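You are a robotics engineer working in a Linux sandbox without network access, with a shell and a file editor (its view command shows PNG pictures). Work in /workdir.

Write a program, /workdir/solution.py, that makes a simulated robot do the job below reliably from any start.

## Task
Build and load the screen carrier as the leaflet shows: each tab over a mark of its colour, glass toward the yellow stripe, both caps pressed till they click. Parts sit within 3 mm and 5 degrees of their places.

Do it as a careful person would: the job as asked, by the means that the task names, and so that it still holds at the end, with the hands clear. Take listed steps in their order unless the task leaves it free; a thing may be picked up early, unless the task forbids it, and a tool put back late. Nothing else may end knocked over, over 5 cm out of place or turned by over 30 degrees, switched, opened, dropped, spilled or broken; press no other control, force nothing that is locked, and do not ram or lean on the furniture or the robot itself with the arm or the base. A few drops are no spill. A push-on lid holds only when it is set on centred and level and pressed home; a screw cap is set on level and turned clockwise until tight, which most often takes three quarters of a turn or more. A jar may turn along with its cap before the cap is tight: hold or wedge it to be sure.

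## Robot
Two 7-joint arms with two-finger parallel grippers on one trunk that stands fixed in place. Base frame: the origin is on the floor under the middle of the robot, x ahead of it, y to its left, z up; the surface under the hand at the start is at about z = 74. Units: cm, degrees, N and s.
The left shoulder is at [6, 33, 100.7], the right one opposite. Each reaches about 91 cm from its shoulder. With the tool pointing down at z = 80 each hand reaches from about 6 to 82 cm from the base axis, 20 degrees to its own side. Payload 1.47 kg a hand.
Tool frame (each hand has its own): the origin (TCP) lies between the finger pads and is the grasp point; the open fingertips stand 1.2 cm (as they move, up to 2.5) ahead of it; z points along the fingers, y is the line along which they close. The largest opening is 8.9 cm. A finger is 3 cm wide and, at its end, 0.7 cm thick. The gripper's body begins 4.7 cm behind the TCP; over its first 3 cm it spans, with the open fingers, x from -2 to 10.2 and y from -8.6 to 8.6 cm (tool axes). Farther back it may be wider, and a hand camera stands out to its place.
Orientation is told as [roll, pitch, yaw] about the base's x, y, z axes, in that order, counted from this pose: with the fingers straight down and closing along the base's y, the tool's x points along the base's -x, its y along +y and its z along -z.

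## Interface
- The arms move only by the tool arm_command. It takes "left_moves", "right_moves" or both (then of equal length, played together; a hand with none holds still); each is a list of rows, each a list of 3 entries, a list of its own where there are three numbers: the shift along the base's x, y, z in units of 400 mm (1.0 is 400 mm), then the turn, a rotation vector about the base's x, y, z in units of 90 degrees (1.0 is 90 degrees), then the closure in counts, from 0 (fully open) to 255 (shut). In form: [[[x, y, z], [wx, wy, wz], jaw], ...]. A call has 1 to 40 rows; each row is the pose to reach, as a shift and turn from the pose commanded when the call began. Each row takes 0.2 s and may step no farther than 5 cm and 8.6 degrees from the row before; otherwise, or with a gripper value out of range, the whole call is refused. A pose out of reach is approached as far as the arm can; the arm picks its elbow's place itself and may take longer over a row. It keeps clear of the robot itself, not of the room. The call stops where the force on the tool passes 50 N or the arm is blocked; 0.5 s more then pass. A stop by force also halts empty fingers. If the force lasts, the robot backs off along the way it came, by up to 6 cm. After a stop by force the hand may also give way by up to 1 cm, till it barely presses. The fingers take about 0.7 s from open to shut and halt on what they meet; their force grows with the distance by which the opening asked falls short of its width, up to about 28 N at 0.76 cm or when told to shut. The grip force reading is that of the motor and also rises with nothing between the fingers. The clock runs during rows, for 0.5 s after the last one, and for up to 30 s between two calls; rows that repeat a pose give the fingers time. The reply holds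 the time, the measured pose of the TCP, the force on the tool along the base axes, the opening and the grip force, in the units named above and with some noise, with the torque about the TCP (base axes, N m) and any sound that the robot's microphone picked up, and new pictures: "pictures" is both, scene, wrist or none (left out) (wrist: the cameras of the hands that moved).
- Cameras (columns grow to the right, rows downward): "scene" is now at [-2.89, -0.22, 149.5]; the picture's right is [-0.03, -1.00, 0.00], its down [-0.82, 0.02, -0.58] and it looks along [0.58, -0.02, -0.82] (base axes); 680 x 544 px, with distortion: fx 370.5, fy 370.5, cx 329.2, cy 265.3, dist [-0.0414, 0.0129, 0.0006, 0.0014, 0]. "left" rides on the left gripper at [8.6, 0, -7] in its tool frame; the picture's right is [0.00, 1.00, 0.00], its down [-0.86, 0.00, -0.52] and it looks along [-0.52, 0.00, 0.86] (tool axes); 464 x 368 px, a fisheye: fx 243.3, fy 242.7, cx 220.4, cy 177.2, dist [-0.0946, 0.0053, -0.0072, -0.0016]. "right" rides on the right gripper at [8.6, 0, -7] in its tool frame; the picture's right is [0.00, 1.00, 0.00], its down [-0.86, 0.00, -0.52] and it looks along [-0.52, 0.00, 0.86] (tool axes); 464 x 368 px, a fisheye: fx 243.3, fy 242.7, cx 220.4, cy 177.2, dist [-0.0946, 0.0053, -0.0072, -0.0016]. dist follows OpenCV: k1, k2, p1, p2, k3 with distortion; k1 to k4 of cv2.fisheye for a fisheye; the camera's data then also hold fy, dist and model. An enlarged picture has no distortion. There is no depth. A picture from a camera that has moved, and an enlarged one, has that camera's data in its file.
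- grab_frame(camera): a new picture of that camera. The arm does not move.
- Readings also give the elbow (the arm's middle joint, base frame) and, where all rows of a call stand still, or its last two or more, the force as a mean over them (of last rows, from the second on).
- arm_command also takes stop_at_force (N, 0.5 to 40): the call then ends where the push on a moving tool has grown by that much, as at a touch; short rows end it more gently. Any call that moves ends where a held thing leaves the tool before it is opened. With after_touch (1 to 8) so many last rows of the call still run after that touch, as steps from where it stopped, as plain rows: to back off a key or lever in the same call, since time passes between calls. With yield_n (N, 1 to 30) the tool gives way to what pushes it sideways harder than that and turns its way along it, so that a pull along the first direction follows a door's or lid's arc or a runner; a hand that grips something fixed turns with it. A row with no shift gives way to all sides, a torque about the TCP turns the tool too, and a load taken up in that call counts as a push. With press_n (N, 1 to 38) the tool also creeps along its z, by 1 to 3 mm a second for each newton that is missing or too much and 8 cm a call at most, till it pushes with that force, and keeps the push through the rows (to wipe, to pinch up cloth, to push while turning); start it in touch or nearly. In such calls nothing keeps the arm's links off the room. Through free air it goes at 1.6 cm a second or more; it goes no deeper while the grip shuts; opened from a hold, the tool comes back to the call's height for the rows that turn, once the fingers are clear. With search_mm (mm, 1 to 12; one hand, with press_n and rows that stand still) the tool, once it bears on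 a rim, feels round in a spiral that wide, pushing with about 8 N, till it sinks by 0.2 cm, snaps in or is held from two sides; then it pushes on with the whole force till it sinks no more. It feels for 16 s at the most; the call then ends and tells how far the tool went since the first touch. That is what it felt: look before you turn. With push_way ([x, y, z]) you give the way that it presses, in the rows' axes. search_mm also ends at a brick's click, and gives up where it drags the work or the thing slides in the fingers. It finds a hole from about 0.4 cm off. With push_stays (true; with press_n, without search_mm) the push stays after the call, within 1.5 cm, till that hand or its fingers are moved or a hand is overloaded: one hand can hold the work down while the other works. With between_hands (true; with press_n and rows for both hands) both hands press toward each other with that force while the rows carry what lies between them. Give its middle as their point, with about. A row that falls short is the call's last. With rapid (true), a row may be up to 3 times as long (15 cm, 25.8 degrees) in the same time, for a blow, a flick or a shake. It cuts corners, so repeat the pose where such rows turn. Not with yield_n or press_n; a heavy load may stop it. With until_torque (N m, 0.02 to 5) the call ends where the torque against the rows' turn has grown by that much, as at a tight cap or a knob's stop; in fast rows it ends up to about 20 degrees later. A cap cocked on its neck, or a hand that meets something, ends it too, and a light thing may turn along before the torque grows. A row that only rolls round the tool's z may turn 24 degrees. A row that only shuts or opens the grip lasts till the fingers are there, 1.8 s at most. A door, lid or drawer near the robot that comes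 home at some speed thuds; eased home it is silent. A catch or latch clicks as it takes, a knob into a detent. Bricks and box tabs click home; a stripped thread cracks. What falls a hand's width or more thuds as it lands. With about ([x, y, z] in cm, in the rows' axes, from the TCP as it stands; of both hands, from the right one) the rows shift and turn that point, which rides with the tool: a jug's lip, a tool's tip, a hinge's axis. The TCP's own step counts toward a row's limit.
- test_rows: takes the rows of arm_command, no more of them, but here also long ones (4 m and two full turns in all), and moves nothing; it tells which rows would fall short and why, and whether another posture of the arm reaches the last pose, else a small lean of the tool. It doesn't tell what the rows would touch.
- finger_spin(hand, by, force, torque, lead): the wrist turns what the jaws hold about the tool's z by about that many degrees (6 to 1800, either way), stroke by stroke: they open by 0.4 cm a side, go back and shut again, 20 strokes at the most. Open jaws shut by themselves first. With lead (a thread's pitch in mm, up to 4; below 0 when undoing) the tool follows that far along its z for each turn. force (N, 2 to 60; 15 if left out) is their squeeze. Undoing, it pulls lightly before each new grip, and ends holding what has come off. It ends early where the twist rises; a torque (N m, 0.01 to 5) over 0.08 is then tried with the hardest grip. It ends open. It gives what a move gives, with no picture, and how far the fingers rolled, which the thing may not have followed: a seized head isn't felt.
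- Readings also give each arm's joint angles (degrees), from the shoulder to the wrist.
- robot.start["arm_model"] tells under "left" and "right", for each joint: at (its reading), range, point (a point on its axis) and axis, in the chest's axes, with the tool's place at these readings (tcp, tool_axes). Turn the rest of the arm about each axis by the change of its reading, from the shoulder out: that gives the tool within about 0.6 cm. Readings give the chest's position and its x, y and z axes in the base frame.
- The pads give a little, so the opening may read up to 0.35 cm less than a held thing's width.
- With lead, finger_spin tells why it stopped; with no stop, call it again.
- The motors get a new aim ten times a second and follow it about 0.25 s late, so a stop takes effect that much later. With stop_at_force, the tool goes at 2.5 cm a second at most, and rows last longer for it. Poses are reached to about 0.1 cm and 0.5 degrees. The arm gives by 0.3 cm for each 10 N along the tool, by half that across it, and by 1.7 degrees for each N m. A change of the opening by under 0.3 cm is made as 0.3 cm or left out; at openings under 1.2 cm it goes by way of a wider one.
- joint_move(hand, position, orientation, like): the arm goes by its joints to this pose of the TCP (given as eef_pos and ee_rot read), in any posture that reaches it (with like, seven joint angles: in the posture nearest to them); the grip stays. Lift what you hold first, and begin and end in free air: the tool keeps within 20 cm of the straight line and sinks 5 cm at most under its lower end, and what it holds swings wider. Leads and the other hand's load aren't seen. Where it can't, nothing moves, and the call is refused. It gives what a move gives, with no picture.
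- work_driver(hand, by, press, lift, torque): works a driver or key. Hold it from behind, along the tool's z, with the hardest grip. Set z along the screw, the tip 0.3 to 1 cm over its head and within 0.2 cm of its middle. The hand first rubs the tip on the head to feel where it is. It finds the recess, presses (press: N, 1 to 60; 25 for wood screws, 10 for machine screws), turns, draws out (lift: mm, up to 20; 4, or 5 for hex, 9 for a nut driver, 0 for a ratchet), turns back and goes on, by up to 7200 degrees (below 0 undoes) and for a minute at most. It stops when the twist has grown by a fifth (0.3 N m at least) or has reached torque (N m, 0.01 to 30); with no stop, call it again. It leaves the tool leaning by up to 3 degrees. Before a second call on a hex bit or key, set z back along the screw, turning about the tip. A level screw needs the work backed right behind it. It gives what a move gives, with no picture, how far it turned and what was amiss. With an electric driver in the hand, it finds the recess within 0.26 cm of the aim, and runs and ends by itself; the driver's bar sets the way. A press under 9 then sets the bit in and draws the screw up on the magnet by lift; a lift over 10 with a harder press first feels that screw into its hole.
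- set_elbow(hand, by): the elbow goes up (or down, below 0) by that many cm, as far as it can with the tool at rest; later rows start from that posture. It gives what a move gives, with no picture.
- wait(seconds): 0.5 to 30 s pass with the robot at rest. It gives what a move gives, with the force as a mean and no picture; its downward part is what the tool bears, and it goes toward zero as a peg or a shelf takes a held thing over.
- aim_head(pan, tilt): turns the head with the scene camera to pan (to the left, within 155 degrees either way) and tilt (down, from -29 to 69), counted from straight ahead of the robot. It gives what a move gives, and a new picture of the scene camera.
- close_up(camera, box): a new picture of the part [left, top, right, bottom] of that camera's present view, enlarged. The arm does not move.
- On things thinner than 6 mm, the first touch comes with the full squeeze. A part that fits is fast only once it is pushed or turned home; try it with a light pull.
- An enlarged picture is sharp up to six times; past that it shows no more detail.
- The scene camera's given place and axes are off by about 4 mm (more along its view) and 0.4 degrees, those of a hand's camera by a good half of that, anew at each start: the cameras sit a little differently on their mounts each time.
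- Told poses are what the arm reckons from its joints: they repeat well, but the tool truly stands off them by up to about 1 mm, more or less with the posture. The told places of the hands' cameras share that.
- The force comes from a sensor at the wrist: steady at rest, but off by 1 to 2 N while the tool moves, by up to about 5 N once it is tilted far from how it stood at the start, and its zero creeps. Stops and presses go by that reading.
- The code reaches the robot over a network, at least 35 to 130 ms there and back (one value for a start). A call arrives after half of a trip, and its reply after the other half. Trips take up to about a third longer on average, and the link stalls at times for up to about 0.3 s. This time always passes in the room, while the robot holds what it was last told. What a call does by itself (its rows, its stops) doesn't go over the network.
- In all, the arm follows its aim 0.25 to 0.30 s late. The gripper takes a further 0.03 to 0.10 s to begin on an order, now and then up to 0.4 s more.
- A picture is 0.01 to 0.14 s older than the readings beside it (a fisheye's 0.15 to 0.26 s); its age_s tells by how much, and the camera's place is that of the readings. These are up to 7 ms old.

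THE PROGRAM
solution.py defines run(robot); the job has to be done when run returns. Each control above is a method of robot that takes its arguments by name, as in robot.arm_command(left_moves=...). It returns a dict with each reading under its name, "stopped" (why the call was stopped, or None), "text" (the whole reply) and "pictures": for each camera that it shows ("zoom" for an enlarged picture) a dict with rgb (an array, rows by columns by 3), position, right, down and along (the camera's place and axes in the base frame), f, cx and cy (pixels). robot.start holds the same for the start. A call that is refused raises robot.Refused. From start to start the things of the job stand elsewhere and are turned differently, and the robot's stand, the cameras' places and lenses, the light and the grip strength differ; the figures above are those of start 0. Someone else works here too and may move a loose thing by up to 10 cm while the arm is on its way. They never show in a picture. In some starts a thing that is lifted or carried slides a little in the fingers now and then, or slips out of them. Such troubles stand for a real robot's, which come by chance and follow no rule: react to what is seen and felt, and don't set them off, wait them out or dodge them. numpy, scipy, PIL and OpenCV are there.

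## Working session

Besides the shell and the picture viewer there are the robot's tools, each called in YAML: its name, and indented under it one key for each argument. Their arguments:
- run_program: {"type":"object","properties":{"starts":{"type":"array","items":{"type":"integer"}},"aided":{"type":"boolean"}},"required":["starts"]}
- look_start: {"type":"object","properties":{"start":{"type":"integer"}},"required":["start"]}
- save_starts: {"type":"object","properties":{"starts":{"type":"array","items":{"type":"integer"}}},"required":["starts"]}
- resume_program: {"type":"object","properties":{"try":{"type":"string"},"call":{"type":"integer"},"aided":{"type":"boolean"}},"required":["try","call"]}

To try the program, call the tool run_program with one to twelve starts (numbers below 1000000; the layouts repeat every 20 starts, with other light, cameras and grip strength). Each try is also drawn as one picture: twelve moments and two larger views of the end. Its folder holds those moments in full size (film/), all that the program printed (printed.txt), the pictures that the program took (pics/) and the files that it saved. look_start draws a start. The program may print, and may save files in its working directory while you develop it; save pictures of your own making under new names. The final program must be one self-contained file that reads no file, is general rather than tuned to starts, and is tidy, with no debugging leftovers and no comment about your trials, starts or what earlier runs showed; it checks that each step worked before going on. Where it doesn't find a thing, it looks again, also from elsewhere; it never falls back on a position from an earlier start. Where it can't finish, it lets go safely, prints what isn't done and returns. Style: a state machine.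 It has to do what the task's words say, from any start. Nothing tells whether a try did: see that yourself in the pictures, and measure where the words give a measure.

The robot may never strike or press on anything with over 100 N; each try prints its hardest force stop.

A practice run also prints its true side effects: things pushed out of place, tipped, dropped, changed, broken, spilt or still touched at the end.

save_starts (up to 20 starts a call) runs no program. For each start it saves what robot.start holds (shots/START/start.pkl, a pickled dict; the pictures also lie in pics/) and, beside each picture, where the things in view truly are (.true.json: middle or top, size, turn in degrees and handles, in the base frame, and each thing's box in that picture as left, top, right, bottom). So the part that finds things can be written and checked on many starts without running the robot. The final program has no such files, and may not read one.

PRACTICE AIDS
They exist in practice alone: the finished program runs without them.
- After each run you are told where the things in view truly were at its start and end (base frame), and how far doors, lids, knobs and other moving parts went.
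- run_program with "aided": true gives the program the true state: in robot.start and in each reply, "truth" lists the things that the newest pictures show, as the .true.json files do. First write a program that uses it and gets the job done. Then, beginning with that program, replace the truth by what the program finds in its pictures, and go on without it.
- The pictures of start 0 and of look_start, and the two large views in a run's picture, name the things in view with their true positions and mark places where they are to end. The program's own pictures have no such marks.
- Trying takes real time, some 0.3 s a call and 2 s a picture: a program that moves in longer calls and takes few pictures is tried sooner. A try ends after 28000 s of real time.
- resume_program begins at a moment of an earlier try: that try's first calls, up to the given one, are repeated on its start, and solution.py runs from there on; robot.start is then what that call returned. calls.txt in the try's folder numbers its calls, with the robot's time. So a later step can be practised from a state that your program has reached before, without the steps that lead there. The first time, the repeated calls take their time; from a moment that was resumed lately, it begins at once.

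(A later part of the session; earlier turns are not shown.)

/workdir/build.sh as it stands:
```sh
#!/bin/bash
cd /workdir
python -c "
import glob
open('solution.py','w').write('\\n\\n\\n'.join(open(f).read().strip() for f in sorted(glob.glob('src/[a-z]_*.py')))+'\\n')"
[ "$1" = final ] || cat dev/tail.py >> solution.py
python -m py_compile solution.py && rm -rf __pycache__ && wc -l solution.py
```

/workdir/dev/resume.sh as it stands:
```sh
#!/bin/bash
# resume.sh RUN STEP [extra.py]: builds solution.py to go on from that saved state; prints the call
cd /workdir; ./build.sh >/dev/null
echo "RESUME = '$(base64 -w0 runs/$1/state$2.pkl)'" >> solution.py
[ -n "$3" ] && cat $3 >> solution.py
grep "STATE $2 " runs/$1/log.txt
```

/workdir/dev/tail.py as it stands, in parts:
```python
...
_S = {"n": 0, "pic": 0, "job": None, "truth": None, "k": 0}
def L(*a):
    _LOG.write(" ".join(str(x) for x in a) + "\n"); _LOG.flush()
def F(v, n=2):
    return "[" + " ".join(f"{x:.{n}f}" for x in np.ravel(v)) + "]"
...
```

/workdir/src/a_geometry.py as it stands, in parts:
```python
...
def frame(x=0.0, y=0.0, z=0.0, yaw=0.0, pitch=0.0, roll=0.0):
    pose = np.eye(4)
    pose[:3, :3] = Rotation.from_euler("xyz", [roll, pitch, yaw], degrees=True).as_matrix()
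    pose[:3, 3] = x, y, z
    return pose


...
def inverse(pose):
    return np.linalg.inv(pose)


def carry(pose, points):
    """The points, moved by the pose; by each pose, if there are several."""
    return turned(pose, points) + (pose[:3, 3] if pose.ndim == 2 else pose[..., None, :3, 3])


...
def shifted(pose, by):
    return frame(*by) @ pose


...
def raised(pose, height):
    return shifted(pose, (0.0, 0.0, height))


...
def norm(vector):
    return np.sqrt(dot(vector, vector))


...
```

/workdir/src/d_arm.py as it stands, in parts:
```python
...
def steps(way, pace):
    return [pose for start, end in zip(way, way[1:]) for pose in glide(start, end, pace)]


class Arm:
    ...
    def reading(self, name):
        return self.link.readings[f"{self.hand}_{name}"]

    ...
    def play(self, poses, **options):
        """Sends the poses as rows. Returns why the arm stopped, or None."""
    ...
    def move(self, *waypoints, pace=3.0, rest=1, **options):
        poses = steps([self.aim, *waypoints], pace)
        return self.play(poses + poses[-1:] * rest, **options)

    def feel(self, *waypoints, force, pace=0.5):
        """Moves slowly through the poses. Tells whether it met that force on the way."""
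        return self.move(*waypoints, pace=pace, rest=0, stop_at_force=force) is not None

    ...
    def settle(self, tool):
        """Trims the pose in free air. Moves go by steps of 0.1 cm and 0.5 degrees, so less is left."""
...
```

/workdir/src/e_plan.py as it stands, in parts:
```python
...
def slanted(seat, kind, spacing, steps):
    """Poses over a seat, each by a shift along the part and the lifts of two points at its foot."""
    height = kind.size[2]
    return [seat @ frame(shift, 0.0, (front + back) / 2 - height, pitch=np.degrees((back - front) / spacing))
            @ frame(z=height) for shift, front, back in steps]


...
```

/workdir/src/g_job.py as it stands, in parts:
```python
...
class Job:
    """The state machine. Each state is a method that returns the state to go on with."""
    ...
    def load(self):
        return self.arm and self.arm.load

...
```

```bash
cd /workdir && awk '/step 9$/{p=1} /step 10$/{p=0} p' runs/055_start1041/log.txt | grep " n38 \|in hand\|^choose\|plan\|group sup\|o 0.2[0-9] *$" | grep -v " n[2-6] " | sed 's/-0\.00/0/g; s/{.stop_at_force.: \([0-9.]*\)}/saf\1/; s/(\(left\|right\) hand).*//; s/  */ /g' | cut -c1-170; grep -n "^def screen_way" -A22 src/*.py
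```

```text
choose green screen step 9
 plan right 0.0 [0.0 0.0 0.8 0.0 0.0 0.0] [0.0 0.0 0.8 0.0 0.0 0.0]
 fit57 pic231 group sup 0.85 of 109 moved [0.13 -0.08 0.00 0.00 0.00 0.00] at [52.99 -31.01 74.00 -86.50] 
 fit59 pic239 group sup 0.90 of 269 moved [0.03 0.07 0.00 -0.08 0.00 0.00] at [58.97 -8.25 74.00 2.32] 
 #241 t496 r n38 [54.20 -7.91 88.82] [0.1 4.1 92.1] F [0.3 -0.3 -0.6] M [-0.08 0.03 -0.01] o 0.29 J[25 20 4 104 -6 58 120] saf4.5 row 8 
 fit60 pic245 group sup 0.75 of 275 moved [-0.02 0.10 0.00 -0.01 0.00 0.00] at [58.94 -8.15 74.00 2.30] 
 #247 t502 r n1 [54.14 -7.99 90.49] [0.2 3.0 92.0] F [-0.1 -0.1 -0.5] M [0.03 0.00 0.00] o 0.29 
 #248 t504 r n38 [54.16 -7.95 88.93] [0.1 3.4 91.9] F [-0.1 -0.7 -0.1] M [-0.03 0.06 0.02] o 0.29 J[25 19 4 105 -5 58 120] saf4.5 row 8 
 fit61 pic252 group sup 0.75 of 255 moved [0.04 0.01 0.00 -0.04 0.00 0.00] at [58.98 -8.14 74.00 2.26] 
 #254 t510 r n1 [54.19 -8.11 90.52] [0.2 3.5 92.3] F [0.2 0.0 -0.5] M [0.00 0.04 0.00] o 0.29 
 #255 t513 r n38 [54.33 -7.94 88.77] [0.3 3.8 92.6] F [0.3 -2.0 -0.3] M [-0.14 0.10 0.00] o 0.29 J[25 20 4 104 -6 58 119] saf4.5 row 9 
 #257 t516 r n9 [56.31 -9.82 106.04] [0.1 0.9 90.0] F [0.0 0.2 -0.5] M [-0.03 0.02 -0.01] o 0.29 
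 in hand [0.2 0.0 0.8 -0.0 -0.4 -0.0] truth None None -> align
 fit62 pic267 group sup 0.73 of 278 moved [-0.04 0.11 0.00 0.04 0.00 0.00] at [58.94 -8.03 74.00 2.31] 
 #269 t538 r n1 [54.10 -7.71 90.55] [0.1 3.2 92.3] F [0.0 0.0 -0.6] M [-0.01 0.01 0.00] o 0.29 
 #270 t540 r n38 [54.20 -7.45 88.92] [0.2 3.4 92.7] F [-0.1 -2.3 0.9] M [-0.11 0.00 0.00] o 0.29 J[26 20 3 104 -5 58 119] saf4.5 row 10 
 fit63 pic274 group sup 0.78 of 273 moved [-0.01 0.02 0.00 0.02 0.00 0.00] at [58.93 -8.01 74.00 2.33] 
 #276 t546 r n1 [54.22 -7.74 90.54] [0.1 3.0 92.4] F [0.1 0.2 -0.3] M [-0.03 0.03 -0.01] o 0.29 
 #277 t549 r n38 [54.28 -7.44 88.88] [0.4 3.6 92.7] F [-0.6 -2.7 1.4] M [-0.08 0.09 0.05] o 0.29 J[26 20 3 103 -5 58 119] saf4.5 row 9 
 fit64 pic281 group sup 0.81 of 261 moved [0.04 0.00 0.00 -0.03 0.00 0.00] at [58.97 -8.00 74.00 2.29] 
 #283 t555 r n1 [54.20 -7.73 90.52] [0.3 3.2 92.5] F [0.0 0.2 -0.5] M [-0.04 0.01 -0.01] o 0.29 
 #284 t558 r n38 [54.32 -7.59 88.65] [0.2 2.6 93.3] F [-0.6 -2.6 0.3] M [-0.18 0.01 0.04] o 0.29 J[26 20 3 104 -4 57 118] saf4.5 row 14 
 fit65 pic288 group sup 0.78 of 278 moved [-0.03 0.01 0.00 0.02 0.00 0.00] at [58.94 -7.99 74.00 2.32] 
 #290 t564 r n1 [54.15 -7.60 90.55] [0.2 3.1 91.7] F [-0.1 0.1 -0.5] M [-0.02 0.00 0.01] o 0.29 
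 #291 t567 r n38 [54.26 -7.46 88.82] [0.5 3.5 92.2] F [-0.4 -2.2 -0.1] M [-0.19 0.09 0.05] o 0.29 J[27 20 3 104 -4 58 119] saf4.5 row 9 
 #293 t571 r n9 [56.27 -9.81 106.09] [0.3 0.7 90.0] F [0.1 0.1 -0.6] M [-0.02 0.02 -0.01] o 0.29 
 in hand [0.2 0.0 0.8 0.0 -0.5 -0.0] truth None None -> align
 fit66 pic303 group sup 0.77 of 265 moved [0.04 0.01 0.00 -0.05 0.00 0.00] at [58.98 -7.98 74.00 2.26] 
 #305 t592 r n1 [54.09 -7.48 90.65] [0.2 3.0 91.5] F [0.0 0.2 -0.5] M [-0.04 0.01 0.00] o 0.29 
 #306 t594 r n38 [54.12 -7.45 88.97] [0.2 3.1 91.5] F [0.0 -0.4 -0.1] M [-0.07 -0.02 -0.01] o 0.29 J[27 20 2 104 -4 58 120] saf4.5 row 8 
 fit67 pic310 group sup 0.77 of 278 moved [-0.02 -0.04 0.00 0.02 0.00 0.00] at [58.96 -8.03 74.00 2.28] 
 #312 t600 r n1 [54.21 -7.91 90.54] [-0.1 2.9 92.6] F [-0.1 0.2 -0.8] M [-0.02 0.00 0.00] o 0.29 
 #313 t602 r n38 [54.23 -7.92 88.95] [0.0 3.5 92.5] F [0.3 -1.2 -0.3] M [-0.09 -0.01 -0.01] o 0.29 J[27 20 2 105 -4 58 119] saf4.5 row 7 
 fit68 pic317 group sup 0.76 of 278 moved [-0.03 0.01 0.00 -0.04 0.00 0.00] at [58.94 -8.01 74.00 2.24] 
 #319 t608 r n1 [54.18 -7.56 90.53] [0.0 2.7 91.6] F [0.1 0.2 -0.6] M [-0.03 0.03 0.01] o 0.29 
 #320 t610 r n38 [54.14 -7.45 88.91] [0.2 3.5 91.6] F [-0.1 -0.6 -0.2] M [-0.03 0.01 0.00] o 0.29 J[28 20 2 104 -4 58 120] saf4.5 row 8 
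 fit69 pic324 group sup 0.77 of 271 moved [0.03 0.00 0.00 0.06 0.00 0.00] at [58.96 -8.01 74.00 2.30] 
 #326 t616 r n1 [54.08 -7.90 90.49] [0.2 2.8 92.7] F [0.0 0.0 -0.6] M [-0.01 0.02 0.00] o 0.29 
 #327 t618 r n38 [54.05 -7.92 88.98] [0.2 3.3 92.6] F [0.5 -0.6 -0.2] M [-0.07 0.02 -0.02] o 0.29 J[27 19 2 105 -4 58 118] saf4.5 row 7 
 #329 t622 r n9 [56.27 -9.98 105.89] [0.3 0.0 89.8] F [0.0 0.1 -0.6] M [-0.01 0.00 0.00] o 0.29 
 in hand [0.2 0.0 0.9 -0.0 -0.5 -0.0] truth None None -> align
 fit70 pic339 group sup 0.78 of 264 moved [-0.01 -0.01 0.00 -0.04 0.00 0.00] at [58.96 -8.02 74.00 2.26] 
 #341 t643 r n1 [53.97 -7.75 90.54] [-0.1 3.1 92.1] F [0.1 -0.2 -0.8] M [0.03 0.03 0.00] o 0.29 
 #342 t646 r n38 [54.12 -7.47 88.87] [0.0 3.2 92.7] F [-0.2 -2.6 1.3] M [-0.09 0.07 0.04] o 0.29 J[28 20 1 104 -4 57 118] saf4.5 row 10 
 fit71 pic346 group sup 0.75 of 285 moved [0.00 0.02 0.00 0.04 0.00 0.00] at [58.96 -8.00 74.00 2.30] 
 #348 t652 r n1 [54.31 -7.72 90.66] [-0.1 3.3 92.2] F [0.2 0.0 -0.6] M [0.00 0.03 0.00] o 0.29 
 #349 t654 r n38 [54.35 -7.85 89.07] [-0.2 3.3 92.1] F [0.4 -1.4 0.9] M [-0.06 -0.03 -0.03] o 0.29 J[28 20 1 104 -4 57 119] saf4.5 row 7 
 fit72 pic353 group sup 0.77 of 262 moved [0.00 -0.02 0.00 -0.09 0.00 0.00] at [58.96 -8.02 74.00 2.20] 
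 #355 t660 r n1 [54.15 -7.33 90.62] [-0.2 3.1 92.2] F [0.4 -0.1 -0.6] M [0.02 0.06 0.00] o 0.29 
 #356 t662 r n38 [54.15 -7.37 89.05] [-0.2 3.6 92.2] F [-0.2 -0.8 -0.1] M [-0.03 0.05 0.03] o 0.29 J[28 20 1 104 -4 58 120] saf4.5 row 7 
 fit73 pic360 group sup 0.77 of 265 moved [-0.01 0.00 0.00 0.04 0.00 0.00] at [58.95 -8.01 74.00 2.24] 
 #362 t668 r n1 [54.13 -8.08 90.55] [-0.1 3.3 92.0] F [0.2 0.0 -0.9] M [-0.01 0.03 0.01] o 0.29 
 #363 t670 r n38 [54.19 -7.90 88.93] [0.0 3.6 91.9] F [0.0 -0.6 0.1] M [-0.04 0.04 0.01] o 0.29 J[28 20 1 105 -4 58 119] saf4.5 row 8 
 #365 t674 r n9 [56.31 -9.91 106.02] [0.1 0.3 89.6] F [0.0 0.2 -0.5] M [-0.02 0.01 0.00] o 0.29 
 in hand [0.2 -0.0 0.9 -0.0 -0.4 0.0] truth None None -> align
 fit74 pic375 group sup 0.76 of 259 moved [0.02 0.01 0.00 0.01 0.00 0.00] at [58.97 -8.01 74.00 2.25] 
 #377 t695 r n1 [54.10 -7.74 90.52] [0.1 3.2 92.5] F [0.2 0.0 -0.4] M [0.00 0.05 -0.01] o 0.29 
 #378 t698 r n38 [54.19 -7.47 88.85] [0.2 3.1 92.3] F [-0.4 -2.5 0.8] M [-0.13 0.10 0.05] o 0.29 J[28 20 1 104 -3 58 118] saf4.5 row 11 
 fit75 pic382 group sup 0.77 of 269 moved [-0.02 0.01 0.00 0.03 0.00 0.00] at [58.95 -8.00 74.00 2.28] 
 #384 t704 r n1 [54.13 -7.75 90.52] [0.1 2.8 91.9] F [0.2 0.0 -0.9] M [-0.02 0.03 -0.01] o 0.29 
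 #385 t712 r n38 [54.13 -8.19 83.83] [-0.2 -0.3 92.2] F [0.2 -2.7 0.2] M [-0.15 0.00 -0.01] o 0.29 J[26 22 1 110 -0 47 115] saf4.5 row 38 
 fit76 pic389 group sup 0.85 of 210 moved [-0.01 0.01 0.00 0.10 0.00 0.00] at [58.94 -7.99 74.00 2.38] 
src/e_plan.py:198:def screen_way(seat, kind):
src/e_plan.py-199-    """A screen's front corner goes into its slot first and up to the wall, which leaves all the play to the other.
src/e_plan.py-200-
src/e_plan.py-201-    That one wags from side to side as it sinks, so as not to catch in the mouth of its slot.
src/e_plan.py-202-    """
src/e_plan.py-203-    length = kind.size[0]
src/e_plan.py-204-    pivot = seat @ frame(x=length / 2)
src/e_plan.py-205-    sinking = slanted(seat, kind, length, np.linspace((0.3, 4.5, 5.45), (0.05, 4.5, 4.6), 16))
src/e_plan.py-206-    return [*slanted(seat, kind, length, [(-0.2, 6.2, 7.2), (-0.2, 4.5, 5.6), (0.3, 4.5, 5.6)]),
src/e_plan.py-207-            *(pivot @ frame(yaw=0.7 * (-1) ** (k // 2)) @ inverse(pivot) @ pose for k, pose in enumerate(sinking)),
src/e_plan.py-208-            raised(seat, 4.0), seat]
```

```bash
cd /workdir && grep -n "^def slanted" -A12 src/e_plan.py; cat dev/scrstop.py; for r in 050 052 053 055; do python3 dev/scrstop.py $r -q; done 2>&1 | tail -30; grep -n "STOP_AFTER\|RESUME" dev/tail.py
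```

```text
176:def slanted(seat, kind, spacing, steps):
177-    """Poses over a seat, each by a shift along the part and the lifts of two points at its foot."""
178-    height = kind.size[2]
179-    return [seat @ frame(shift, 0.0, (front + back) / 2 - height, pitch=np.degrees((back - front) / spacing))
180-            @ frame(z=height) for shift, front, back in steps]
181-
182-
183-def panel_way(seat):
184-    """A panel's front end goes into the groove first, and along it to its end."""
185-    return slanted(seat, PANEL, PANEL.size[0], [(-0.4, 1.8, 2.6), (-0.4, 0.55, 1.45), (0.2, 0.55, 1.45),
186-                                                (0.2, 0.55, 0.55), (0, 0.4, 0.4), (0, 0, 0)])
187-
188-
import sys,re,glob,numpy as np
tot=0;first=0
for pre in sys.argv[1:]:
  for d in sorted(glob.glob(f'/workdir/runs/{pre}*')):
    try: L=open(d+'/log.txt').read().split('\n')
    except: continue
    seq={}
    for i,l in enumerate(L):
        m=re.match(r'insert \w+ screen step (\d+)',l)
        if m:
            j=next((k for k in range(i,len(L)) if 'stop_at_force' in L[k]),None)
            if j is None: continue
            v=lambda s,key:np.array(re.search(key+r'\[(.*?)\]',s)[1].split(),float)
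            a,b=L[j-1],L[j]
            lift=v(b,r'n\d+ ')[2]-v(a,r'n\d+ ')[2]+6.7
            yaw=np.radians(v(b,r'\] ')[2]); pl=next(x for x in L[i::-1] if x.startswith('      plan')); flip=abs(float(pl.split('] [')[-1].split()[3]))>90
            ax=np.array([np.cos(yaw),np.sin(yaw),0])*(-1 if flip else 1); ay=np.cross([0,0,1],ax)
            F=v(b,'F ')-v(a,'F '); M=v(b,'M ')-v(a,'M ')
            res=next((x for x in L[i:] if 'short' in x or x.startswith('recover')),'')
            seq.setdefault(m[1],[]).append('ok' if 'ok' in res else f"h{lift:.1f} Fa{F@ax:+.1f} Fc{F@ay:+.1f} Mp{M@ay:+.2f} Mz{M[2]:+.2f}")
    for k,v in seq.items():
        tot+=1; first+=len(v)>1
        if len(v)>1 and '-q' not in sys.argv: print(d[-3:],k,' | '.join(v))
print(first,'of',tot)
8 of 70
5 of 70
6 of 84
19 of 84
175:STOP_AFTER = 99
184:Job.choose = lambda self: None if len(self.bench.built) >= STOP_AFTER else _choose(self)
220:RESUME = None
223:    global RESUME
224:    if not RESUME: return _find_base(self)
225:    d = _U(_io.BytesIO(_b64.b64decode(RESUME))).load(); RESUME = None
```

```bash
cd /workdir && python3 dev/scrstop.py 050 052 053 055 | cut -c1-260; cat > dev/x_step.py <<'E'
STOP_AFTER = 10
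_ins = Job.insert
def insert(self):
    arm, kind = self.arm, self.seat.kind
    if kind.is_screen and not _S.get("stepped"):
        _S["stepped"] = 1
        above, *way, home = [pose @ inverse(arm.load.pose) for pose in self.way]
        arm.move(above, pace=1.5); arm.settle(above)
        f0, m0 = arm.force, np.array(arm.reading("moment"))
        for k, p in enumerate(steps([above, *way[:3]], 0.12) + way[3:]):
            arm.play([p, p, p])
            s = inverse(self.way[-1]) @ arm.pose @ arm.load.pose
            fr, bk = carry(s, [(8.2, 0, -7.4), (-8.2, 0, -7.4)])
            R = self.way[-1][:3, :3].T
            L("STEP", k, "front", F(fr + (-8.2, 0, 7.4)), "back", F(bk + (8.2, 0, 7.4)), "F", F(R @ (arm.force - f0), 1), "M", F(R @ (np.array(arm.reading("moment")) - m0)))
            if norm(arm.force - f0) > 9: break
        arm.move(raised(arm.aim, (above - arm.aim)[2, 3]), pace=1.0)
        return self.align
    return _ins(self)
insert.__name__ = "insert"; Job.insert = insert
E
dev/resume.sh 055_start1041 9 dev/x_step.py
```

```text
000 4 h4.9 Fa-0.7 Fc-0.2 Mp+0.07 Mz-0.02 | h5.0 Fa-0.8 Fc+0.3 Mp+0.41 Mz-0.08 | ok
000 7 h4.9 Fa+0.1 Fc-0.1 Mp+0.02 Mz+0.00 | ok
003 6 h4.8 Fa-0.9 Fc+0.4 Mp+0.36 Mz-0.08 | h4.8 Fa-0.9 Fc-1.3 Mp+0.27 Mz+0.03 | ok
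005 4 h4.9 Fa-0.7 Fc+0.3 Mp+0.42 Mz-0.04 | ok
007 7 h5.2 Fa-0.2 Fc-0.0 Mp+0.03 Mz+0.01 | ok
008 6 h5.1 Fa-1.0 Fc+0.3 Mp+0.01 Mz+0.02 | h4.9 Fa-2.6 Fc+0.0 Mp+0.23 Mz-0.02 | h5.2 Fa-1.0 Fc-0.1 Mp-0.00 Mz+0.01 | ok
008 7 h5.1 Fa-1.0 Fc-0.1 Mp+0.03 Mz+0.00 | h5.0 Fa-0.6 Fc-0.1 Mp+0.05 Mz+0.01 | ok
009 6 h4.9 Fa-1.9 Fc-0.5 Mp+0.17 Mz+0.01 | ok
011 7 h4.8 Fa-1.4 Fc+0.4 Mp+0.21 Mz-0.07 | h5.1 Fa-0.2 Fc-0.0 Mp-0.03 Mz+0.01 | h4.9 Fa-2.2 Fc+0.5 Mp+0.08 Mz+0.04 | ok
011 8 h5.1 Fa-2.2 Fc-0.0 Mp+0.09 Mz-0.01 | h5.0 Fa-2.9 Fc-0.0 Mp+0.22 Mz-0.01 | h4.8 Fa-0.8 Fc+0.4 Mp+0.18 Mz-0.06 | ok
011 10 h4.9 Fa-2.5 Fc+0.7 Mp+0.16 Mz+0.06 | h5.2 Fa-0.7 Fc-0.0 Mp+0.01 Mz+0.01 | h4.9 Fa-2.6 Fc-0.1 Mp+0.13 Mz+0.00 | ok
013 10 h5.0 Fa-2.2 Fc-0.3 Mp+0.13 Mz-0.03 | h5.0 Fa-0.3 Fc-0.2 Mp+0.06 Mz+0.00 | ok
015 7 h5.2 Fa-0.1 Fc-0.1 Mp+0.12 Mz+0.01 | h4.9 Fa-2.5 Fc+0.1 Mp+0.23 Mz+0.01 | h5.1 Fa-2.7 Fc+1.0 Mp+0.09 Mz+0.06 | ok
023 5 h4.9 Fa-2.2 Fc+0.9 Mp+0.33 Mz-0.13 | ok
024 9 h4.9 Fa-1.2 Fc+0.3 Mp+0.24 Mz-0.05 | h5.0 Fa-2.5 Fc+0.2 Mp+0.16 Mz+0.00 | h4.9 Fa-1.9 Fc+0.3 Mp+0.12 Mz+0.02 | ok
024 10 h5.0 Fa-2.5 Fc+0.3 Mp+0.22 Mz+0.00 | ok
025 5 h5.1 Fa-1.0 Fc+0.3 Mp+0.05 Mz+0.00 | h5.0 Fa-0.4 Fc+0.1 Mp+0.07 Mz+0.01 | h4.9 Fa-2.3 Fc-0.1 Mp+0.17 Mz-0.03 | ok
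025 7 h4.9 Fa-1.3 Fc-0.1 Mp+0.27 Mz+0.06 | ok
030 5 h5.0 Fa-0.4 Fc+0.1 Mp+0.05 Mz-0.01 | ok
032 5 h4.9 Fa-2.0 Fc+0.0 Mp+0.17 Mz-0.01 | h5.0 Fa-2.3 Fc+0.3 Mp+0.11 Mz+0.02 | h5.1 Fa-2.7 Fc-0.3 Mp+0.06 Mz-0.04 | h5.1 Fa-1.0 Fc+0.2 Mp+0.08 Mz+0.00 | ok
032 9 h5.0 Fa-2.1 Fc-0.4 Mp+0.18 Mz+0.00 | h5.1 Fa-0.0 Fc+0.3 Mp+0.01 Mz-0.02 | h4.7 Fa+0.3 Fc-0.4 Mp+0.16 Mz+0.10 | h5.1 Fa-1.0 Fc-0.0 Mp-0.03 Mz-0.01 | h5.2 Fa-1.7 Fc+0.3 Mp+0.13 Mz+0.00 | h5.2 Fa-1.3 Fc+0.0 Mp+0.01 Mz-0.04 | ok
032 10 h5.0 Fa-0.9 Fc+0.1 Mp+0.10 Mz-0.01 | h4.9 Fa-2.4 Fc+0.6 Mp+0.17 Mz+0.01 | h5.0 Fa-1.3 Fc-0.2 Mp+0.10 Mz-0.02 | h5.0 Fa+0.3 Fc-0.2 Mp+0.04 Mz+0.00 | h5.2 Fa-2.3 Fc+0.3 Mp-0.01 Mz+0.01 | h5.2 Fa-2.2 Fc+0.1 Mp+0.00 Mz+0.02 | h5.2 Fa-2.7 Fc+0.4 Mp+0.17 Mz+0
033 6 h5.0 Fa-2.6 Fc+0.1 Mp+0.13 Mz+0.01 | h5.0 Fa-3.3 Fc+0.4 Mp+0.11 Mz+0.04 | h4.8 Fa-1.3 Fc-0.2 Mp-0.00 Mz+0.04 | h5.0 Fa+0.1 Fc-0.5 Mp+0.10 Mz-0.02 | h5.1 Fa-0.5 Fc-0.2 Mp+0.02 Mz+0.00 | h5.1 Fa-0.7 Fc-0.0 Mp+0.05 Mz+0.01 | ok
033 7 h5.0 Fa-1.0 Fc-0.1 Mp-0.03 Mz+0.00 | h4.9 Fa-1.2 Fc-0.0 Mp+0.12 Mz-0.01 | h5.1 Fa-3.1 Fc+0.1 Mp+0.10 Mz+0.00 | h5.2 Fa-0.9 Fc+0.3 Mp-0.00 Mz+0.00 | ok
033 8 h4.9 Fa-1.8 Fc+0.1 Mp+0.21 Mz+0.01 | h5.0 Fa-3.0 Fc-0.4 Mp+0.09 Mz-0.02 | ok
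033 9 h5.0 Fa-1.2 Fc-0.5 Mp+0.13 Mz+0.00 | ok
036 4 h4.9 Fa-1.3 Fc-0.7 Mp+0.27 Mz-0.03 | h4.9 Fa-1.6 Fc+0.6 Mp+0.25 Mz-0.04 | ok
037 8 h4.8 Fa+0.8 Fc+0.4 Mp-0.00 Mz+0.07 | h5.1 Fa-2.7 Fc+0.6 Mp+0.08 Mz+0.03 | ok
037 9 h5.1 Fa-1.2 Fc-0.2 Mp+0.10 Mz+0.00 | ok
038 4 h4.8 Fa-2.1 Fc-0.7 Mp+0.30 Mz+0.02 | ok
040 4 h4.9 Fa-0.5 Fc-0.1 Mp+0.34 Mz-0.06 | h4.8 Fa-1.2 Fc+0.0 Mp+0.33 Mz-0.04 | ok
040 7 h5.0 Fa-2.8 Fc+0.5 Mp+0.11 Mz+0.03 | ok
040 8 h5.0 Fa-1.3 Fc-0.0 Mp+0.11 Mz-0.01 | h5.0 Fa-0.6 Fc-0.3 Mp+0.06 Mz-0.01 | h5.0 Fa-1.2 Fc-0.5 Mp+0.04 Mz-0.02 | h5.0 Fa-0.3 Fc-0.3 Mp+0.10 Mz+0.03 | ok
040 10 h5.0 Fa-1.9 Fc+0.7 Mp+0.08 Mz+0.03 | h5.0 Fa-0.0 Fc-0.1 Mp-0.01 Mz+0.00 | h5.1 Fa-2.6 Fc+0.7 Mp+0.16 Mz+0.04 | h5.1 Fa-0.8 Fc-0.2 Mp-0.01 Mz-0.02 | h5.1 Fa-2.2 Fc+0.1 Mp+0.13 Mz+0.02 | h5.1 Fa-2.7 Fc-0.8 Mp+0.05 Mz-0.06 | h5.1 Fa-1.6 Fc+0.6 Mp+0.16 Mz+0
041 9 h5.0 Fa-0.5 Fc-0.2 Mp+0.06 Mz-0.01 | h5.1 Fa-0.6 Fc+0.0 Mp+0.06 Mz+0.02 | h5.0 Fa-2.0 Fc-0.0 Mp+0.14 Mz+0.00 | h5.1 Fa-2.3 Fc+0.2 Mp+0.10 Mz+0.00 | h5.0 Fa-2.9 Fc+0.8 Mp+0.05 Mz+0.06 | h4.8 Fa-2.8 Fc+0.8 Mp+0.14 Mz+0.05 | h5.0 Fa-2.3 Fc+0.4 Mp+0.17 Mz+0.
042 9 h4.7 Fa+0.9 Fc-0.8 Mp-0.05 Mz+0.06 | h4.7 Fa+2.4 Fc-1.9 Mp-0.04 Mz+0.17 | h4.9 Fa+1.4 Fc-0.8 Mp+0.03 Mz+0.06 | ok
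043 6 h5.0 Fa-3.6 Fc-0.1 Mp+0.05 Mz+0.00 | h4.9 Fa-1.7 Fc+0.1 Mp+0.11 Mz+0.02 | ok
043 8 h5.1 Fa-0.3 Fc+0.1 Mp+0.12 Mz+0.00 | ok
38 of 308
STATE 9 call 229
```

resume_program:
  try: "055_start1041"
  call: 229
  aided: false

```text
start 1041: the program ran to its end; ended at 559 s after 60 calls; force stops 0; side effects: none; picture: runs/056_start1041/film.png
truly, at the start (base frame, cm): carrier base middle [58.9, -8.3, 74.8], turned -88.0 degrees; ribbed side panel middle [56.6, 21.9, 77.8], turned -86.0 degrees; notched cross rail middle [57.1, 14.7, 77.3], turned 4.0 degrees; ribbed side panel middle [56.8, 18.2, 77.8], turned -86.0 degrees; notched cross rail middle [57.3, 10.9, 77.3], turned 4.0 degrees; keeper bar middle [53.1, 35.7, 74.5], turned -102.0 degrees; green-tabbed screen middle [55.9, -30.9, 78.9], turned -87.0 degrees; green-tabbed screen middle [47.2, -31.4, 78.9], turned -87.0 degrees; green-tabbed screen middle [61.6, -30.5, 78.9], turned 93.0 degrees; purple-tabbed screen middle [44.3, -31.6, 79.0], turned -87.0 degrees; purple-tabbed screen middle [53.0, -31.1, 79.0], turned 93.0 degrees; red-tabbed screen middle [50.1, -31.2, 79.1], turned -87.0 degrees; red-tabbed screen middle [58.8, -30.7, 79.1], turned -87.0 degrees; locking cap middle [41.1, -48.4, 74.8], turned 167.0 degrees; locking cap middle [56.8, -44.7, 74.8], turned -163.0 degrees; slotted panel holder middle [57.0, 16.6, 74.7], turned -86.0 degrees
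truly, at the end (base frame, cm): carrier base middle [58.9, -8.3, 74.8], turned -88.0 degrees; ribbed side panel middle [58.6, 0.0, 77.9], turned -88.0 degrees; notched cross rail middle [49.6, -8.7, 82.6], turned -87.0 degrees; ribbed side panel middle [59.3, -16.7, 77.9], turned 92.0 degrees; notched cross rail middle [68.4, -8.0, 82.6], turned 92.0 degrees; keeper bar middle [53.1, 35.7, 74.5], turned -102.0 degrees; green-tabbed screen middle [54.2, -8.6, 79.9], turned -88.0 degrees; green-tabbed screen middle [56.6, -8.4, 79.9], turned -88.0 degrees; green-tabbed screen middle [61.7, -30.5, 78.9], turned 93.0 degrees; purple-tabbed screen middle [61.3, -8.2, 80.0], turned -88.0 degrees; purple-tabbed screen middle [58.9, -8.3, 80.0], turned -88.0 degrees; red-tabbed screen middle [63.7, -8.1, 80.1], turned -88.0 degrees; red-tabbed screen middle [66.1, -8.0, 80.1], turned -88.0 degrees; locking cap middle [41.1, -48.4, 74.8], turned 167.0 degrees; locking cap middle [56.8, -44.7, 74.8], turned -163.0 degrees; slotted panel holder middle [57.0, 16.5, 74.7], turned -86.0 degrees
```

```bash
cd /workdir && grep "^STEP\|STUCK\|short ok" runs/056_start1041/log.txt | sed 's/-0\.00/0/g; s/0\.00/0/g'
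```

```text
STEP 0 front [-0.25 -0.01 6.12] back [-0.22 0 7.09] F [0.1 0.3 -0.2] M [-0.04 0.02 0.02]
STEP 1 front [-0.26 0 5.97] back [-0.23 0.01 6.94] F [0.1 0.3 0.1] M [-0.05 0.03 0.01]
STEP 2 front [-0.25 0 5.85] back [-0.22 -0.02 6.82] F [-0.1 0.1 0.1] M [-0.02 -0.01 0]
STEP 3 front [-0.25 0.02 5.76] back [-0.22 0.03 6.73] F [-0.1 0.0 0.0] M [-0.01 0 0.01]
STEP 4 front [-0.25 -0.01 5.64] back [-0.22 0 6.61] F [0.1 0.1 -0.1] M [-0.01 0.03 0.01]
STEP 5 front [-0.26 -0.01 5.51] back [-0.23 0 6.48] F [0.0 0.2 0.1] M [-0.03 0.01 0.01]
STEP 6 front [-0.27 0 5.39] back [-0.24 0.01 6.36] F [0.1 0.2 0.2] M [-0.03 0.01 0.01]
STEP 7 front [-0.26 0 5.28] back [-0.23 0.01 6.25] F [0.1 0.4 0.1] M [-0.07 0.01 0]
STEP 8 front [-0.26 -0.01 5.13] back [-0.23 0 6.10] F [0.1 0.3 0.0] M [-0.05 0.03 0.01]
STEP 9 front [-0.27 0.01 5.02] back [-0.24 0.02 5.99] F [0.1 0.3 0.1] M [-0.05 0.02 0]
STEP 10 front [-0.28 0 4.92] back [-0.25 0.01 5.89] F [0.3 0.1 0.3] M [-0.02 0.05 0.01]
STEP 11 front [-0.27 0 4.81] back [-0.24 0.01 5.78] F [0.3 0.2 0.2] M [-0.03 0.05 0.02]
STEP 12 front [-0.28 0 4.69] back [-0.25 0.01 5.66] F [0.1 0.1 0.0] M [-0.03 0.02 0.01]
STEP 13 front [-0.27 -0.01 4.55] back [-0.24 0 5.52] F [0.0 0.1 0.1] M [-0.01 -0.01 0.01]
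STEP 14 front [-0.19 0.03 4.54] back [-0.16 0.01 5.51] F [0.0 0.2 0.0] M [-0.04 0.01 0.02]
STEP 15 front [-0.06 0.01 4.54] back [-0.03 0.02 5.51] F [0.0 0.3 0.0] M [-0.05 0.02 0.01]
STEP 16 front [0.02 0.01 4.53] back [0.05 -0.01 5.50] F [0.0 0.2 0.0] M [-0.03 0.01 0.01]
STEP 17 front [0.17 -0.02 4.50] back [0.20 -0.01 5.47] F [0.0 0.4 -0.1] M [-0.06 0.01 0.01]
STEP 18 front [0.22 -0.02 4.61] back [0.25 -0.01 5.58] F [-0.5 0.1 0.4] M [-0.05 0 -0.01]
STEP 19 front [0.20 0 4.47] back [0.23 -0.02 5.44] F [-0.1 0.2 0.0] M [-0.03 0.02 0]
STEP 20 front [0.21 -0.02 4.44] back [0.24 -0.18 5.41] F [-0.2 0.4 0.2] M [-0.01 0.01 0.03]
STEP 21 front [0.18 -0.02 4.48] back [0.20 -0.18 5.31] F [0.1 0.1 0.2] M [-0.02 0.03 0]
STEP 22 front [0.18 0.01 4.45] back [0.20 0.13 5.31] F [0.0 0.0 0.2] M [-0.02 0.04 0]
STEP 23 front [0.14 -0.03 4.49] back [0.16 0.24 5.20] F [0.2 0.7 0.3] M [-0.02 0.04 0.03]
STEP 24 front [0.12 -0.02 4.49] back [0.14 -0.21 5.20] F [0.1 0.4 -0.1] M [-0.05 0.01 0.01]
STEP 25 front [0.15 -0.02 4.53] back [0.16 -0.21 5.10] F [0.2 0.5 0.0] M [-0.06 0.05 0.01]
STEP 26 front [0.17 0.05 4.48] back [0.18 0.23 5.05] F [0.0 0.2 0.1] M [-0.03 0 0.01]
STEP 27 front [0.10 0.03 4.50] back [0.11 0.21 5.05] F [1.1 0.3 0.5] M [-0.05 -0.05 0.01]
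STEP 28 front [0.10 0.03 4.45] back [0.11 -0.10 4.88] F [-0.2 1.4 -0.3] M [0.02 0 -0.08]
STEP 29 front [0.11 -0.04 4.43] back [0.12 -0.14 4.86] F [0.1 2.0 0.4] M [0.11 0.04 -0.14]
STEP 30 front [0.10 -0.06 4.51] back [0.10 0.09 4.79] F [-0.3 -0.3 0.0] M [-0.09 0 0.04]
STEP 31 front [0.11 -0.05 4.51] back [0.11 0.10 4.79] F [-0.3 -0.1 0.0] M [-0.09 -0.01 0.03]
STEP 32 front [0.06 0.04 4.44] back [0.07 -0.10 4.66] F [0.2 1.2 0.0] M [0.05 0.03 -0.09]
STEP 33 front [0.06 0.03 4.44] back [0.07 -0.11 4.66] F [0.0 1.1 -0.3] M [0.06 0 -0.08]
STEP 34 front [0.02 -0.05 4.50] back [0.02 0.07 4.58] F [0.1 -0.4 0.2] M [-0.09 0.03 0.05]
STEP 35 front [0.01 0.02 4.42] back [0.01 0.12 4.50] F [0.2 -1.1 0.1] M [-0.11 0.05 0.11]
STEP 36 front [-0.03 0.06 3.91] back [-0.03 0.04 3.85] F [0.1 0.2 -0.1] M [-0.02 0.02 0.01]
      short ok
```

```bash
cd /workdir && cat > dev/x_var.py <<'E'
_ins = Job.insert
_VARS = [(-0.2, 0), (-0.2, 1), (-0.1, 1), (0.0, 1)]
_TODO = [(v, e) for rep in range(2) for e in (0.0, -0.25, 0.25, -0.12, 0.12) for v in _VARS]
_rg = np.random.default_rng(1)
def insert(self):
    arm, kind = self.arm, self.seat.kind
    if not _TODO: return None
    (start, go_on), err = _TODO.pop(0)
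    target = self.way[-1]
    full = [*slanted(target, kind, kind.size[0], [(start, 6.2, 7.2), (start, 4.5, 5.6)]), *self.way[2:]]
    nudge = target @ frame(err, _rg.normal() * 0.04, 0.0, _rg.normal() * 0.2) @ inverse(target)
    above, *way, home = [nudge @ pose @ inverse(arm.load.pose) for pose in full]
    arm.move(above, pace=1.5); arm.settle(above)
    f0 = arm.force
    arm.feel(*way, raised(home, 3.4), force=4.5, pace=0.35)
    short = (arm.pose - home)[2, 3]
    foot = lambda tool: carry(inverse(target) @ tool @ arm.load.pose, (0, 0, -7.4))[0]
    note = f"h{short:.1f} a{foot(arm.pose):+.2f} Fa{(arm.force - f0) @ target[:3, 0]:+.1f}"
    if go_on and 4.0 < short < 5.4:
        behind = np.clip(foot(arm.pose) - foot(way[1]), -0.35, 0.0) * target[:3, 0]
        arm.feel(*(shifted(pose, behind) for pose in [*way[2:], raised(home, 3.4)]), force=4.5, pace=0.35)
        short = (arm.pose - home)[2, 3]
        note += f" -> h{short:.1f} a{foot(arm.pose):+.2f} Fa{(arm.force - f0) @ target[:3, 0]:+.1f}"
    L("VAR", start, go_on, err, "OK" if short < 4.0 else "NO", note)
    arm.move(raised(arm.aim, (above - arm.aim)[2, 3]), pace=1.0)
    return self.align
insert.__name__ = "insert"; Job.insert = insert
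E
cat > dev/varsum.sh <<'E'
#!/bin/bash
for r in "$@"; do echo $r; grep -h "^VAR" /workdir/runs/$r*/log.txt | awk '{k=$2" "$3; s[k]=s[k]" "$4":"($5=="OK"?($9=="->"?"+":"Y"):"-"); n[k]+=($5=="OK")} END{for(k in s) print "  ",k,n[k],s[k]}' | sort; done
E
chmod +x dev/varsum.sh; dev/resume.sh 055_start1041 9 dev/x_var.py
```

```text
STATE 9 call 229
```

resume_program:
  try: "055_start1041"
  call: 229
  aided: false

```text
start 1041: the program ran to its end; ended at 989 s after 277 calls; force stops 0; side effects: carrier screen is still touched; picture: runs/057_start1041/film.png
truly, at the start (base frame, cm): carrier base middle [58.9, -8.3, 74.8], turned -88.0 degrees; ribbed side panel middle [56.6, 21.9, 77.8], turned -86.0 degrees; notched cross rail middle [57.1, 14.7, 77.3], turned 4.0 degrees; ribbed side panel middle [56.8, 18.2, 77.8], turned -86.0 degrees; notched cross rail middle [57.3, 10.9, 77.3], turned 4.0 degrees; keeper bar middle [53.1, 35.7, 74.5], turned -102.0 degrees; green-tabbed screen middle [55.9, -30.9, 78.9], turned -87.0 degrees; green-tabbed screen middle [47.2, -31.4, 78.9], turned -87.0 degrees; green-tabbed screen middle [61.6, -30.5, 78.9], turned 93.0 degrees; purple-tabbed screen middle [44.3, -31.6, 79.0], turned -87.0 degrees; purple-tabbed screen middle [53.0, -31.1, 79.0], turned 93.0 degrees; red-tabbed screen middle [50.1, -31.2, 79.1], turned -87.0 degrees; red-tabbed screen middle [58.8, -30.7, 79.1], turned -87.0 degrees; locking cap middle [41.1, -48.4, 74.8], turned 167.0 degrees; locking cap middle [56.8, -44.7, 74.8], turned -163.0 degrees; slotted panel holder middle [57.0, 16.6, 74.7], turned -86.0 degrees
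truly, at the end (base frame, cm): carrier base middle [58.9, -8.3, 74.8], turned -88.0 degrees; ribbed side panel middle [58.6, 0.0, 77.9], turned -88.0 degrees; notched cross rail middle [49.6, -8.7, 82.6], turned -88.0 degrees; ribbed side panel middle [59.3, -16.7, 77.9], turned 92.0 degrees; notched cross rail middle [68.3, -7.9, 82.6], turned 92.0 degrees; keeper bar middle [53.1, 35.7, 74.5], turned -102.0 degrees; green-tabbed screen middle [54.2, -8.6, 86.3], turned -87.0 degrees; green-tabbed screen middle [56.5, -8.3, 79.9], turned -88.0 degrees; green-tabbed screen middle [61.7, -30.5, 78.9], turned 93.0 degrees; purple-tabbed screen middle [61.3, -8.1, 80.0], turned -88.0 degrees; purple-tabbed screen middle [58.9, -8.2, 80.0], turned -88.0 degrees; red-tabbed screen middle [63.7, -8.0, 80.1], turned -88.0 degrees; red-tabbed screen middle [66.1, -7.9, 80.1], turned -88.0 degrees; locking cap middle [41.1, -48.4, 74.8], turned 167.0 degrees; locking cap middle [56.8, -44.7, 74.8], turned -163.0 degrees; slotted screen holder middle [53.0, -31.1, 75.1], turned -87.0 degrees
```

```bash
cd /workdir && dev/varsum.sh 057; grep "^VAR" runs/057*/log.txt | grep "NO\|->"; dev/resume.sh 055_start1032 10 dev/x_var.py
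```

```text
057
   -0.1 1 9  0.0:Y -0.25:+ 0.25:+ -0.12:Y 0.12:Y 0.0:Y -0.25:- 0.25:Y -0.12:Y 0.12:Y
   -0.2 0 8  0.0:Y -0.25:Y 0.25:Y -0.12:- 0.12:Y 0.0:- -0.25:Y 0.25:Y -0.12:Y 0.12:Y
   -0.2 1 10  0.0:Y -0.25:Y 0.25:Y -0.12:+ 0.12:Y 0.0:Y -0.25:Y 0.25:Y -0.12:Y 0.12:Y
   0.0 1 9  0.0:Y -0.25:+ 0.25:Y -0.12:Y 0.12:Y 0.0:Y -0.25:- 0.25:Y -0.12:Y 0.12:Y
VAR -0.1 1 -0.25 OK h4.7 a-0.07 Fa-0.1 -> h3.4 a-0.20 Fa+1.4
VAR 0.0 1 -0.25 OK h4.0 a+0.05 Fa+2.5 -> h3.5 a+0.04 Fa+4.1
VAR -0.1 1 0.25 OK h5.0 a+0.35 Fa-1.6 -> h3.3 a+0.23 Fa+0.5
VAR -0.2 0 -0.12 NO h4.9 a-0.18 Fa-2.1
VAR -0.2 1 -0.12 OK h5.0 a-0.31 Fa-0.4 -> h3.4 a-0.41 Fa+0.8
VAR -0.2 0 0.0 NO h5.1 a-0.20 Fa-0.6
VAR -0.1 1 -0.25 NO h4.1 a+0.00 Fa+2.5 -> h4.6 a-0.06 Fa+1.8
VAR 0.0 1 -0.25 NO h4.7 a-0.03 Fa+1.6 -> h4.7 a-0.05 Fa+2.5
STATE 10 call 309
```

resume_program:
  try: "055_start1032"
  call: 309
  aided: false

```text
start 1032: the program ran to its end; ended at 1122 s after 288 calls; force stops 0; side effects: carrier screen is still touched; picture: runs/058_start1032/film.png
truly, at the start (base frame, cm): carrier base middle [65.4, 11.5, 74.8], turned 171.0 degrees; ribbed side panel middle [71.5, 41.5, 77.8], turned -92.0 degrees; notched cross rail middle [71.3, 34.2, 77.3], turned -2.0 degrees; ribbed side panel middle [71.4, 37.7, 77.8], turned -92.0 degrees; notched cross rail middle [71.2, 30.4, 77.3], turned -2.0 degrees; keeper bar middle [66.1, 56.9, 74.5], turned -31.0 degrees; green-tabbed screen middle [72.0, -15.6, 78.9], turned -99.0 degrees; green-tabbed screen middle [63.4, -14.2, 78.9], turned -99.0 degrees; green-tabbed screen middle [77.7, -16.5, 78.9], turned 81.0 degrees; purple-tabbed screen middle [60.5, -13.7, 79.0], turned -99.0 degrees; purple-tabbed screen middle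 [69.1, -15.1, 79.0], turned 81.0 degrees; red-tabbed screen middle [66.2, -14.7, 79.1], turned -99.0 degrees; red-tabbed screen middle [74.8, -16.0, 79.1], turned -99.0 degrees; locking cap middle [87.5, -15.6, 74.8], turned 68.0 degrees; locking cap middle [66.2, -29.4, 74.8], turned 106.0 degrees; slotted panel holder middle [71.4, 36.1, 74.7], turned -92.0 degrees
truly, at the end (base frame, cm): carrier base middle [58.9, 11.6, 74.8], turned 171.0 degrees; ribbed side panel middle [67.3, 10.3, 77.9], turned 171.0 degrees; notched cross rail middle [57.7, 2.2, 82.6], turned -9.0 degrees; ribbed side panel middle [50.8, 12.8, 77.9], turned -9.0 degrees; notched cross rail middle [60.5, 20.8, 82.6], turned -9.0 degrees; keeper bar middle [66.1, 56.9, 74.5], turned -31.0 degrees; green-tabbed screen middle [59.8, 16.3, 79.9], turned 171.0 degrees; green-tabbed screen middle [60.1, 18.6, 86.2], turned 171.0 degrees; green-tabbed screen middle [59.4, 13.9, 79.9], turned 171.0 degrees; purple-tabbed screen middle [58.7, 9.2, 80.0], turned 171.0 degrees; purple-tabbed screen middle [59.1, 11.5, 80.0], turned 171.0 degrees; red-tabbed screen middle [58.4, 6.8, 80.1], turned 172.0 degrees; red-tabbed screen middle [58.0, 4.4, 80.1], turned 172.0 degrees; locking cap middle [87.5, -15.6, 74.8], turned 68.0 degrees; locking cap middle [66.2, -29.4, 74.8], turned 106.0 degrees; slotted panel holder middle [71.4, 36.1, 74.7], turned -92.0 degrees
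```

```bash
cd /workdir && ls runs | tail -2; dev/varsum.sh 058; grep "^VAR" runs/058*/log.txt | grep "NO\|->"; dev/resume.sh 055_start1040 10 dev/x_var.py
```

```text
057_start1041
058_start1032
058
   -0.1 1 10  0.0:Y -0.25:Y 0.25:+ -0.12:Y 0.12:+ 0.0:Y -0.25:Y 0.25:+ -0.12:Y 0.12:Y
   -0.2 0 7  0.0:Y -0.25:Y 0.25:Y -0.12:- 0.12:Y 0.0:- -0.25:Y 0.25:- -0.12:Y 0.12:Y
   -0.2 1 8  0.0:+ -0.25:Y 0.25:- -0.12:Y 0.12:+ 0.0:+ -0.25:Y 0.25:- -0.12:+ 0.12:Y
   0.0 1 10  0.0:Y -0.25:Y 0.25:+ -0.12:Y 0.12:Y 0.0:Y -0.25:Y 0.25:+ -0.12:Y 0.12:Y
VAR -0.2 1 0.0 OK h5.1 a+0.12 Fa-3.1 -> h3.4 a-0.23 Fa+0.1
VAR -0.2 1 0.25 NO h5.1 a+0.30 Fa-4.4 -> h4.7 a+0.26 Fa+0.1
VAR -0.1 1 0.25 OK h5.0 a+0.25 Fa-2.1 -> h3.3 a+0.12 Fa-0.2
VAR 0.0 1 0.25 OK h5.2 a+0.16 Fa-2.3 -> h3.3 a-0.09 Fa-0.3
VAR -0.2 0 -0.12 NO h4.9 a-0.27 Fa-3.2
VAR -0.2 1 0.12 OK h5.0 a+0.25 Fa-1.5 -> h3.3 a+0.18 Fa+0.0
VAR -0.1 1 0.12 OK h4.9 a+0.07 Fa-3.5 -> h3.5 a-0.27 Fa+0.1
VAR -0.2 0 0.0 NO h5.1 a+0.18 Fa-3.1
VAR -0.2 1 0.0 OK h4.9 a+0.05 Fa-2.2 -> h3.4 a-0.28 Fa+0.0
VAR -0.2 0 0.25 NO h5.1 a+0.36 Fa-2.1
VAR -0.2 1 0.25 NO h5.1 a+0.08 Fa-0.9 -> h5.0 a+0.08 Fa-2.8
VAR -0.1 1 0.25 OK h5.1 a+0.12 Fa-2.1 -> h3.3 a-0.16 Fa-0.2
VAR 0.0 1 0.25 OK h4.9 a+0.18 Fa-2.6 -> h3.4 a-0.07 Fa+0.1
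VAR -0.2 1 -0.12 OK h4.9 a-0.01 Fa+0.1 -> h3.5 a-0.19 Fa+0.5
STATE 10 call 405
```

resume_program:
  try: "055_start1040"
  call: 405
  aided: false

```text
start 1040: the program ran to its end; ended at 1339 s after 287 calls; force stops 0; side effects: carrier screen is still touched; picture: runs/059_start1040/film.png
truly, at the start (base frame, cm): carrier base middle [49.6, -5.1, 74.8], turned -83.0 degrees; ribbed side panel middle [45.8, 22.2, 77.8], turned -87.0 degrees; notched cross rail middle [46.2, 15.0, 77.3], turned 3.0 degrees; ribbed side panel middle [46.0, 18.5, 77.8], turned -87.0 degrees; notched cross rail middle [46.4, 11.2, 77.3], turned 3.0 degrees; keeper bar middle [54.6, 35.8, 74.5], turned 98.0 degrees; green-tabbed screen middle [52.2, -28.6, 78.9], turned -91.0 degrees; green-tabbed screen middle [43.5, -28.5, 78.9], turned -91.0 degrees; green-tabbed screen middle [58.0, -28.7, 78.9], turned 89.0 degrees; purple-tabbed screen middle [40.6, -28.5, 79.0], turned -91.0 degrees; purple-tabbed screen middle [49.3, -28.6, 79.0], turned 89.0 degrees; red-tabbed screen middle [46.4, -28.5, 79.1], turned -91.0 degrees; red-tabbed screen middle [55.1, -28.6, 79.1], turned -91.0 degrees; locking cap middle [59.6, -42.6, 74.8], turned -136.0 degrees; locking cap middle [66.4, -28.7, 74.8], turned 134.0 degrees; slotted panel holder middle [46.1, 16.9, 74.7], turned -87.0 degrees
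truly, at the end (base frame, cm): carrier base middle [49.5, -5.1, 74.8], turned -83.0 degrees; ribbed side panel middle [50.4, -13.3, 77.9], turned 97.0 degrees; notched cross rail middle [58.8, -3.8, 82.6], turned 97.0 degrees; ribbed side panel middle [48.5, 3.3, 77.9], turned -83.0 degrees; notched cross rail middle [40.2, -6.0, 82.6], turned -83.0 degrees; keeper bar middle [54.6, 35.8, 74.5], turned 98.0 degrees; green-tabbed screen middle [44.7, -5.5, 79.9], turned -83.0 degrees; green-tabbed screen middle [42.3, -5.9, 84.8], turned -83.0 degrees; green-tabbed screen middle [47.1, -5.2, 79.9], turned -83.0 degrees; purple-tabbed screen middle [49.5, -4.9, 80.0], turned -83.0 degrees; purple-tabbed screen middle [51.9, -4.6, 80.0], turned -83.0 degrees; red-tabbed screen middle [54.2, -4.3, 80.1], turned -83.0 degrees; red-tabbed screen middle [56.6, -4.1, 80.1], turned -83.0 degrees; locking cap middle [59.6, -42.6, 74.8], turned -136.0 degrees; locking cap middle [66.4, -28.7, 74.8], turned 134.0 degrees; slotted screen holder middle [46.7, -28.6, 75.1], turned -91.0 degrees
```

```bash
cd /workdir && dev/varsum.sh 059; grep "^VAR" runs/059*/log.txt | grep "NO"; dev/resume.sh 055_start1036 4 dev/x_var.py
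```

```text
059
   -0.1 1 9  0.0:+ -0.25:Y 0.25:+ -0.12:Y 0.12:Y 0.0:- -0.25:Y 0.25:+ -0.12:Y 0.12:Y
   -0.2 0 5  0.0:- -0.25:- 0.25:Y -0.12:- 0.12:- 0.0:Y -0.25:- 0.25:Y -0.12:Y 0.12:Y
   -0.2 1 9  0.0:Y -0.25:Y 0.25:Y -0.12:+ 0.12:+ 0.0:Y -0.25:- 0.25:Y -0.12:Y 0.12:Y
   0.0 1 9  0.0:Y -0.25:+ 0.25:+ -0.12:Y 0.12:Y 0.0:Y -0.25:- 0.25:+ -0.12:Y 0.12:Y
VAR -0.2 0 0.0 NO h4.9 a-0.02 Fa-3.2
VAR -0.2 0 -0.25 NO h5.1 a-0.05 Fa-1.2
VAR -0.2 0 -0.12 NO h4.9 a-0.32 Fa-2.8
VAR -0.2 0 0.12 NO h5.1 a-0.01 Fa-0.8
VAR -0.1 1 0.0 NO h5.3 a-0.18 Fa-1.2 -> h5.2 a-0.27 Fa-0.6
VAR -0.2 0 -0.25 NO h5.3 a-0.29 Fa+0.6
VAR -0.2 1 -0.25 NO h5.5 a-0.50 Fa+0.1
VAR 0.0 1 -0.25 NO h5.5 a-0.11 Fa+1.6
STATE 4 call 177
```

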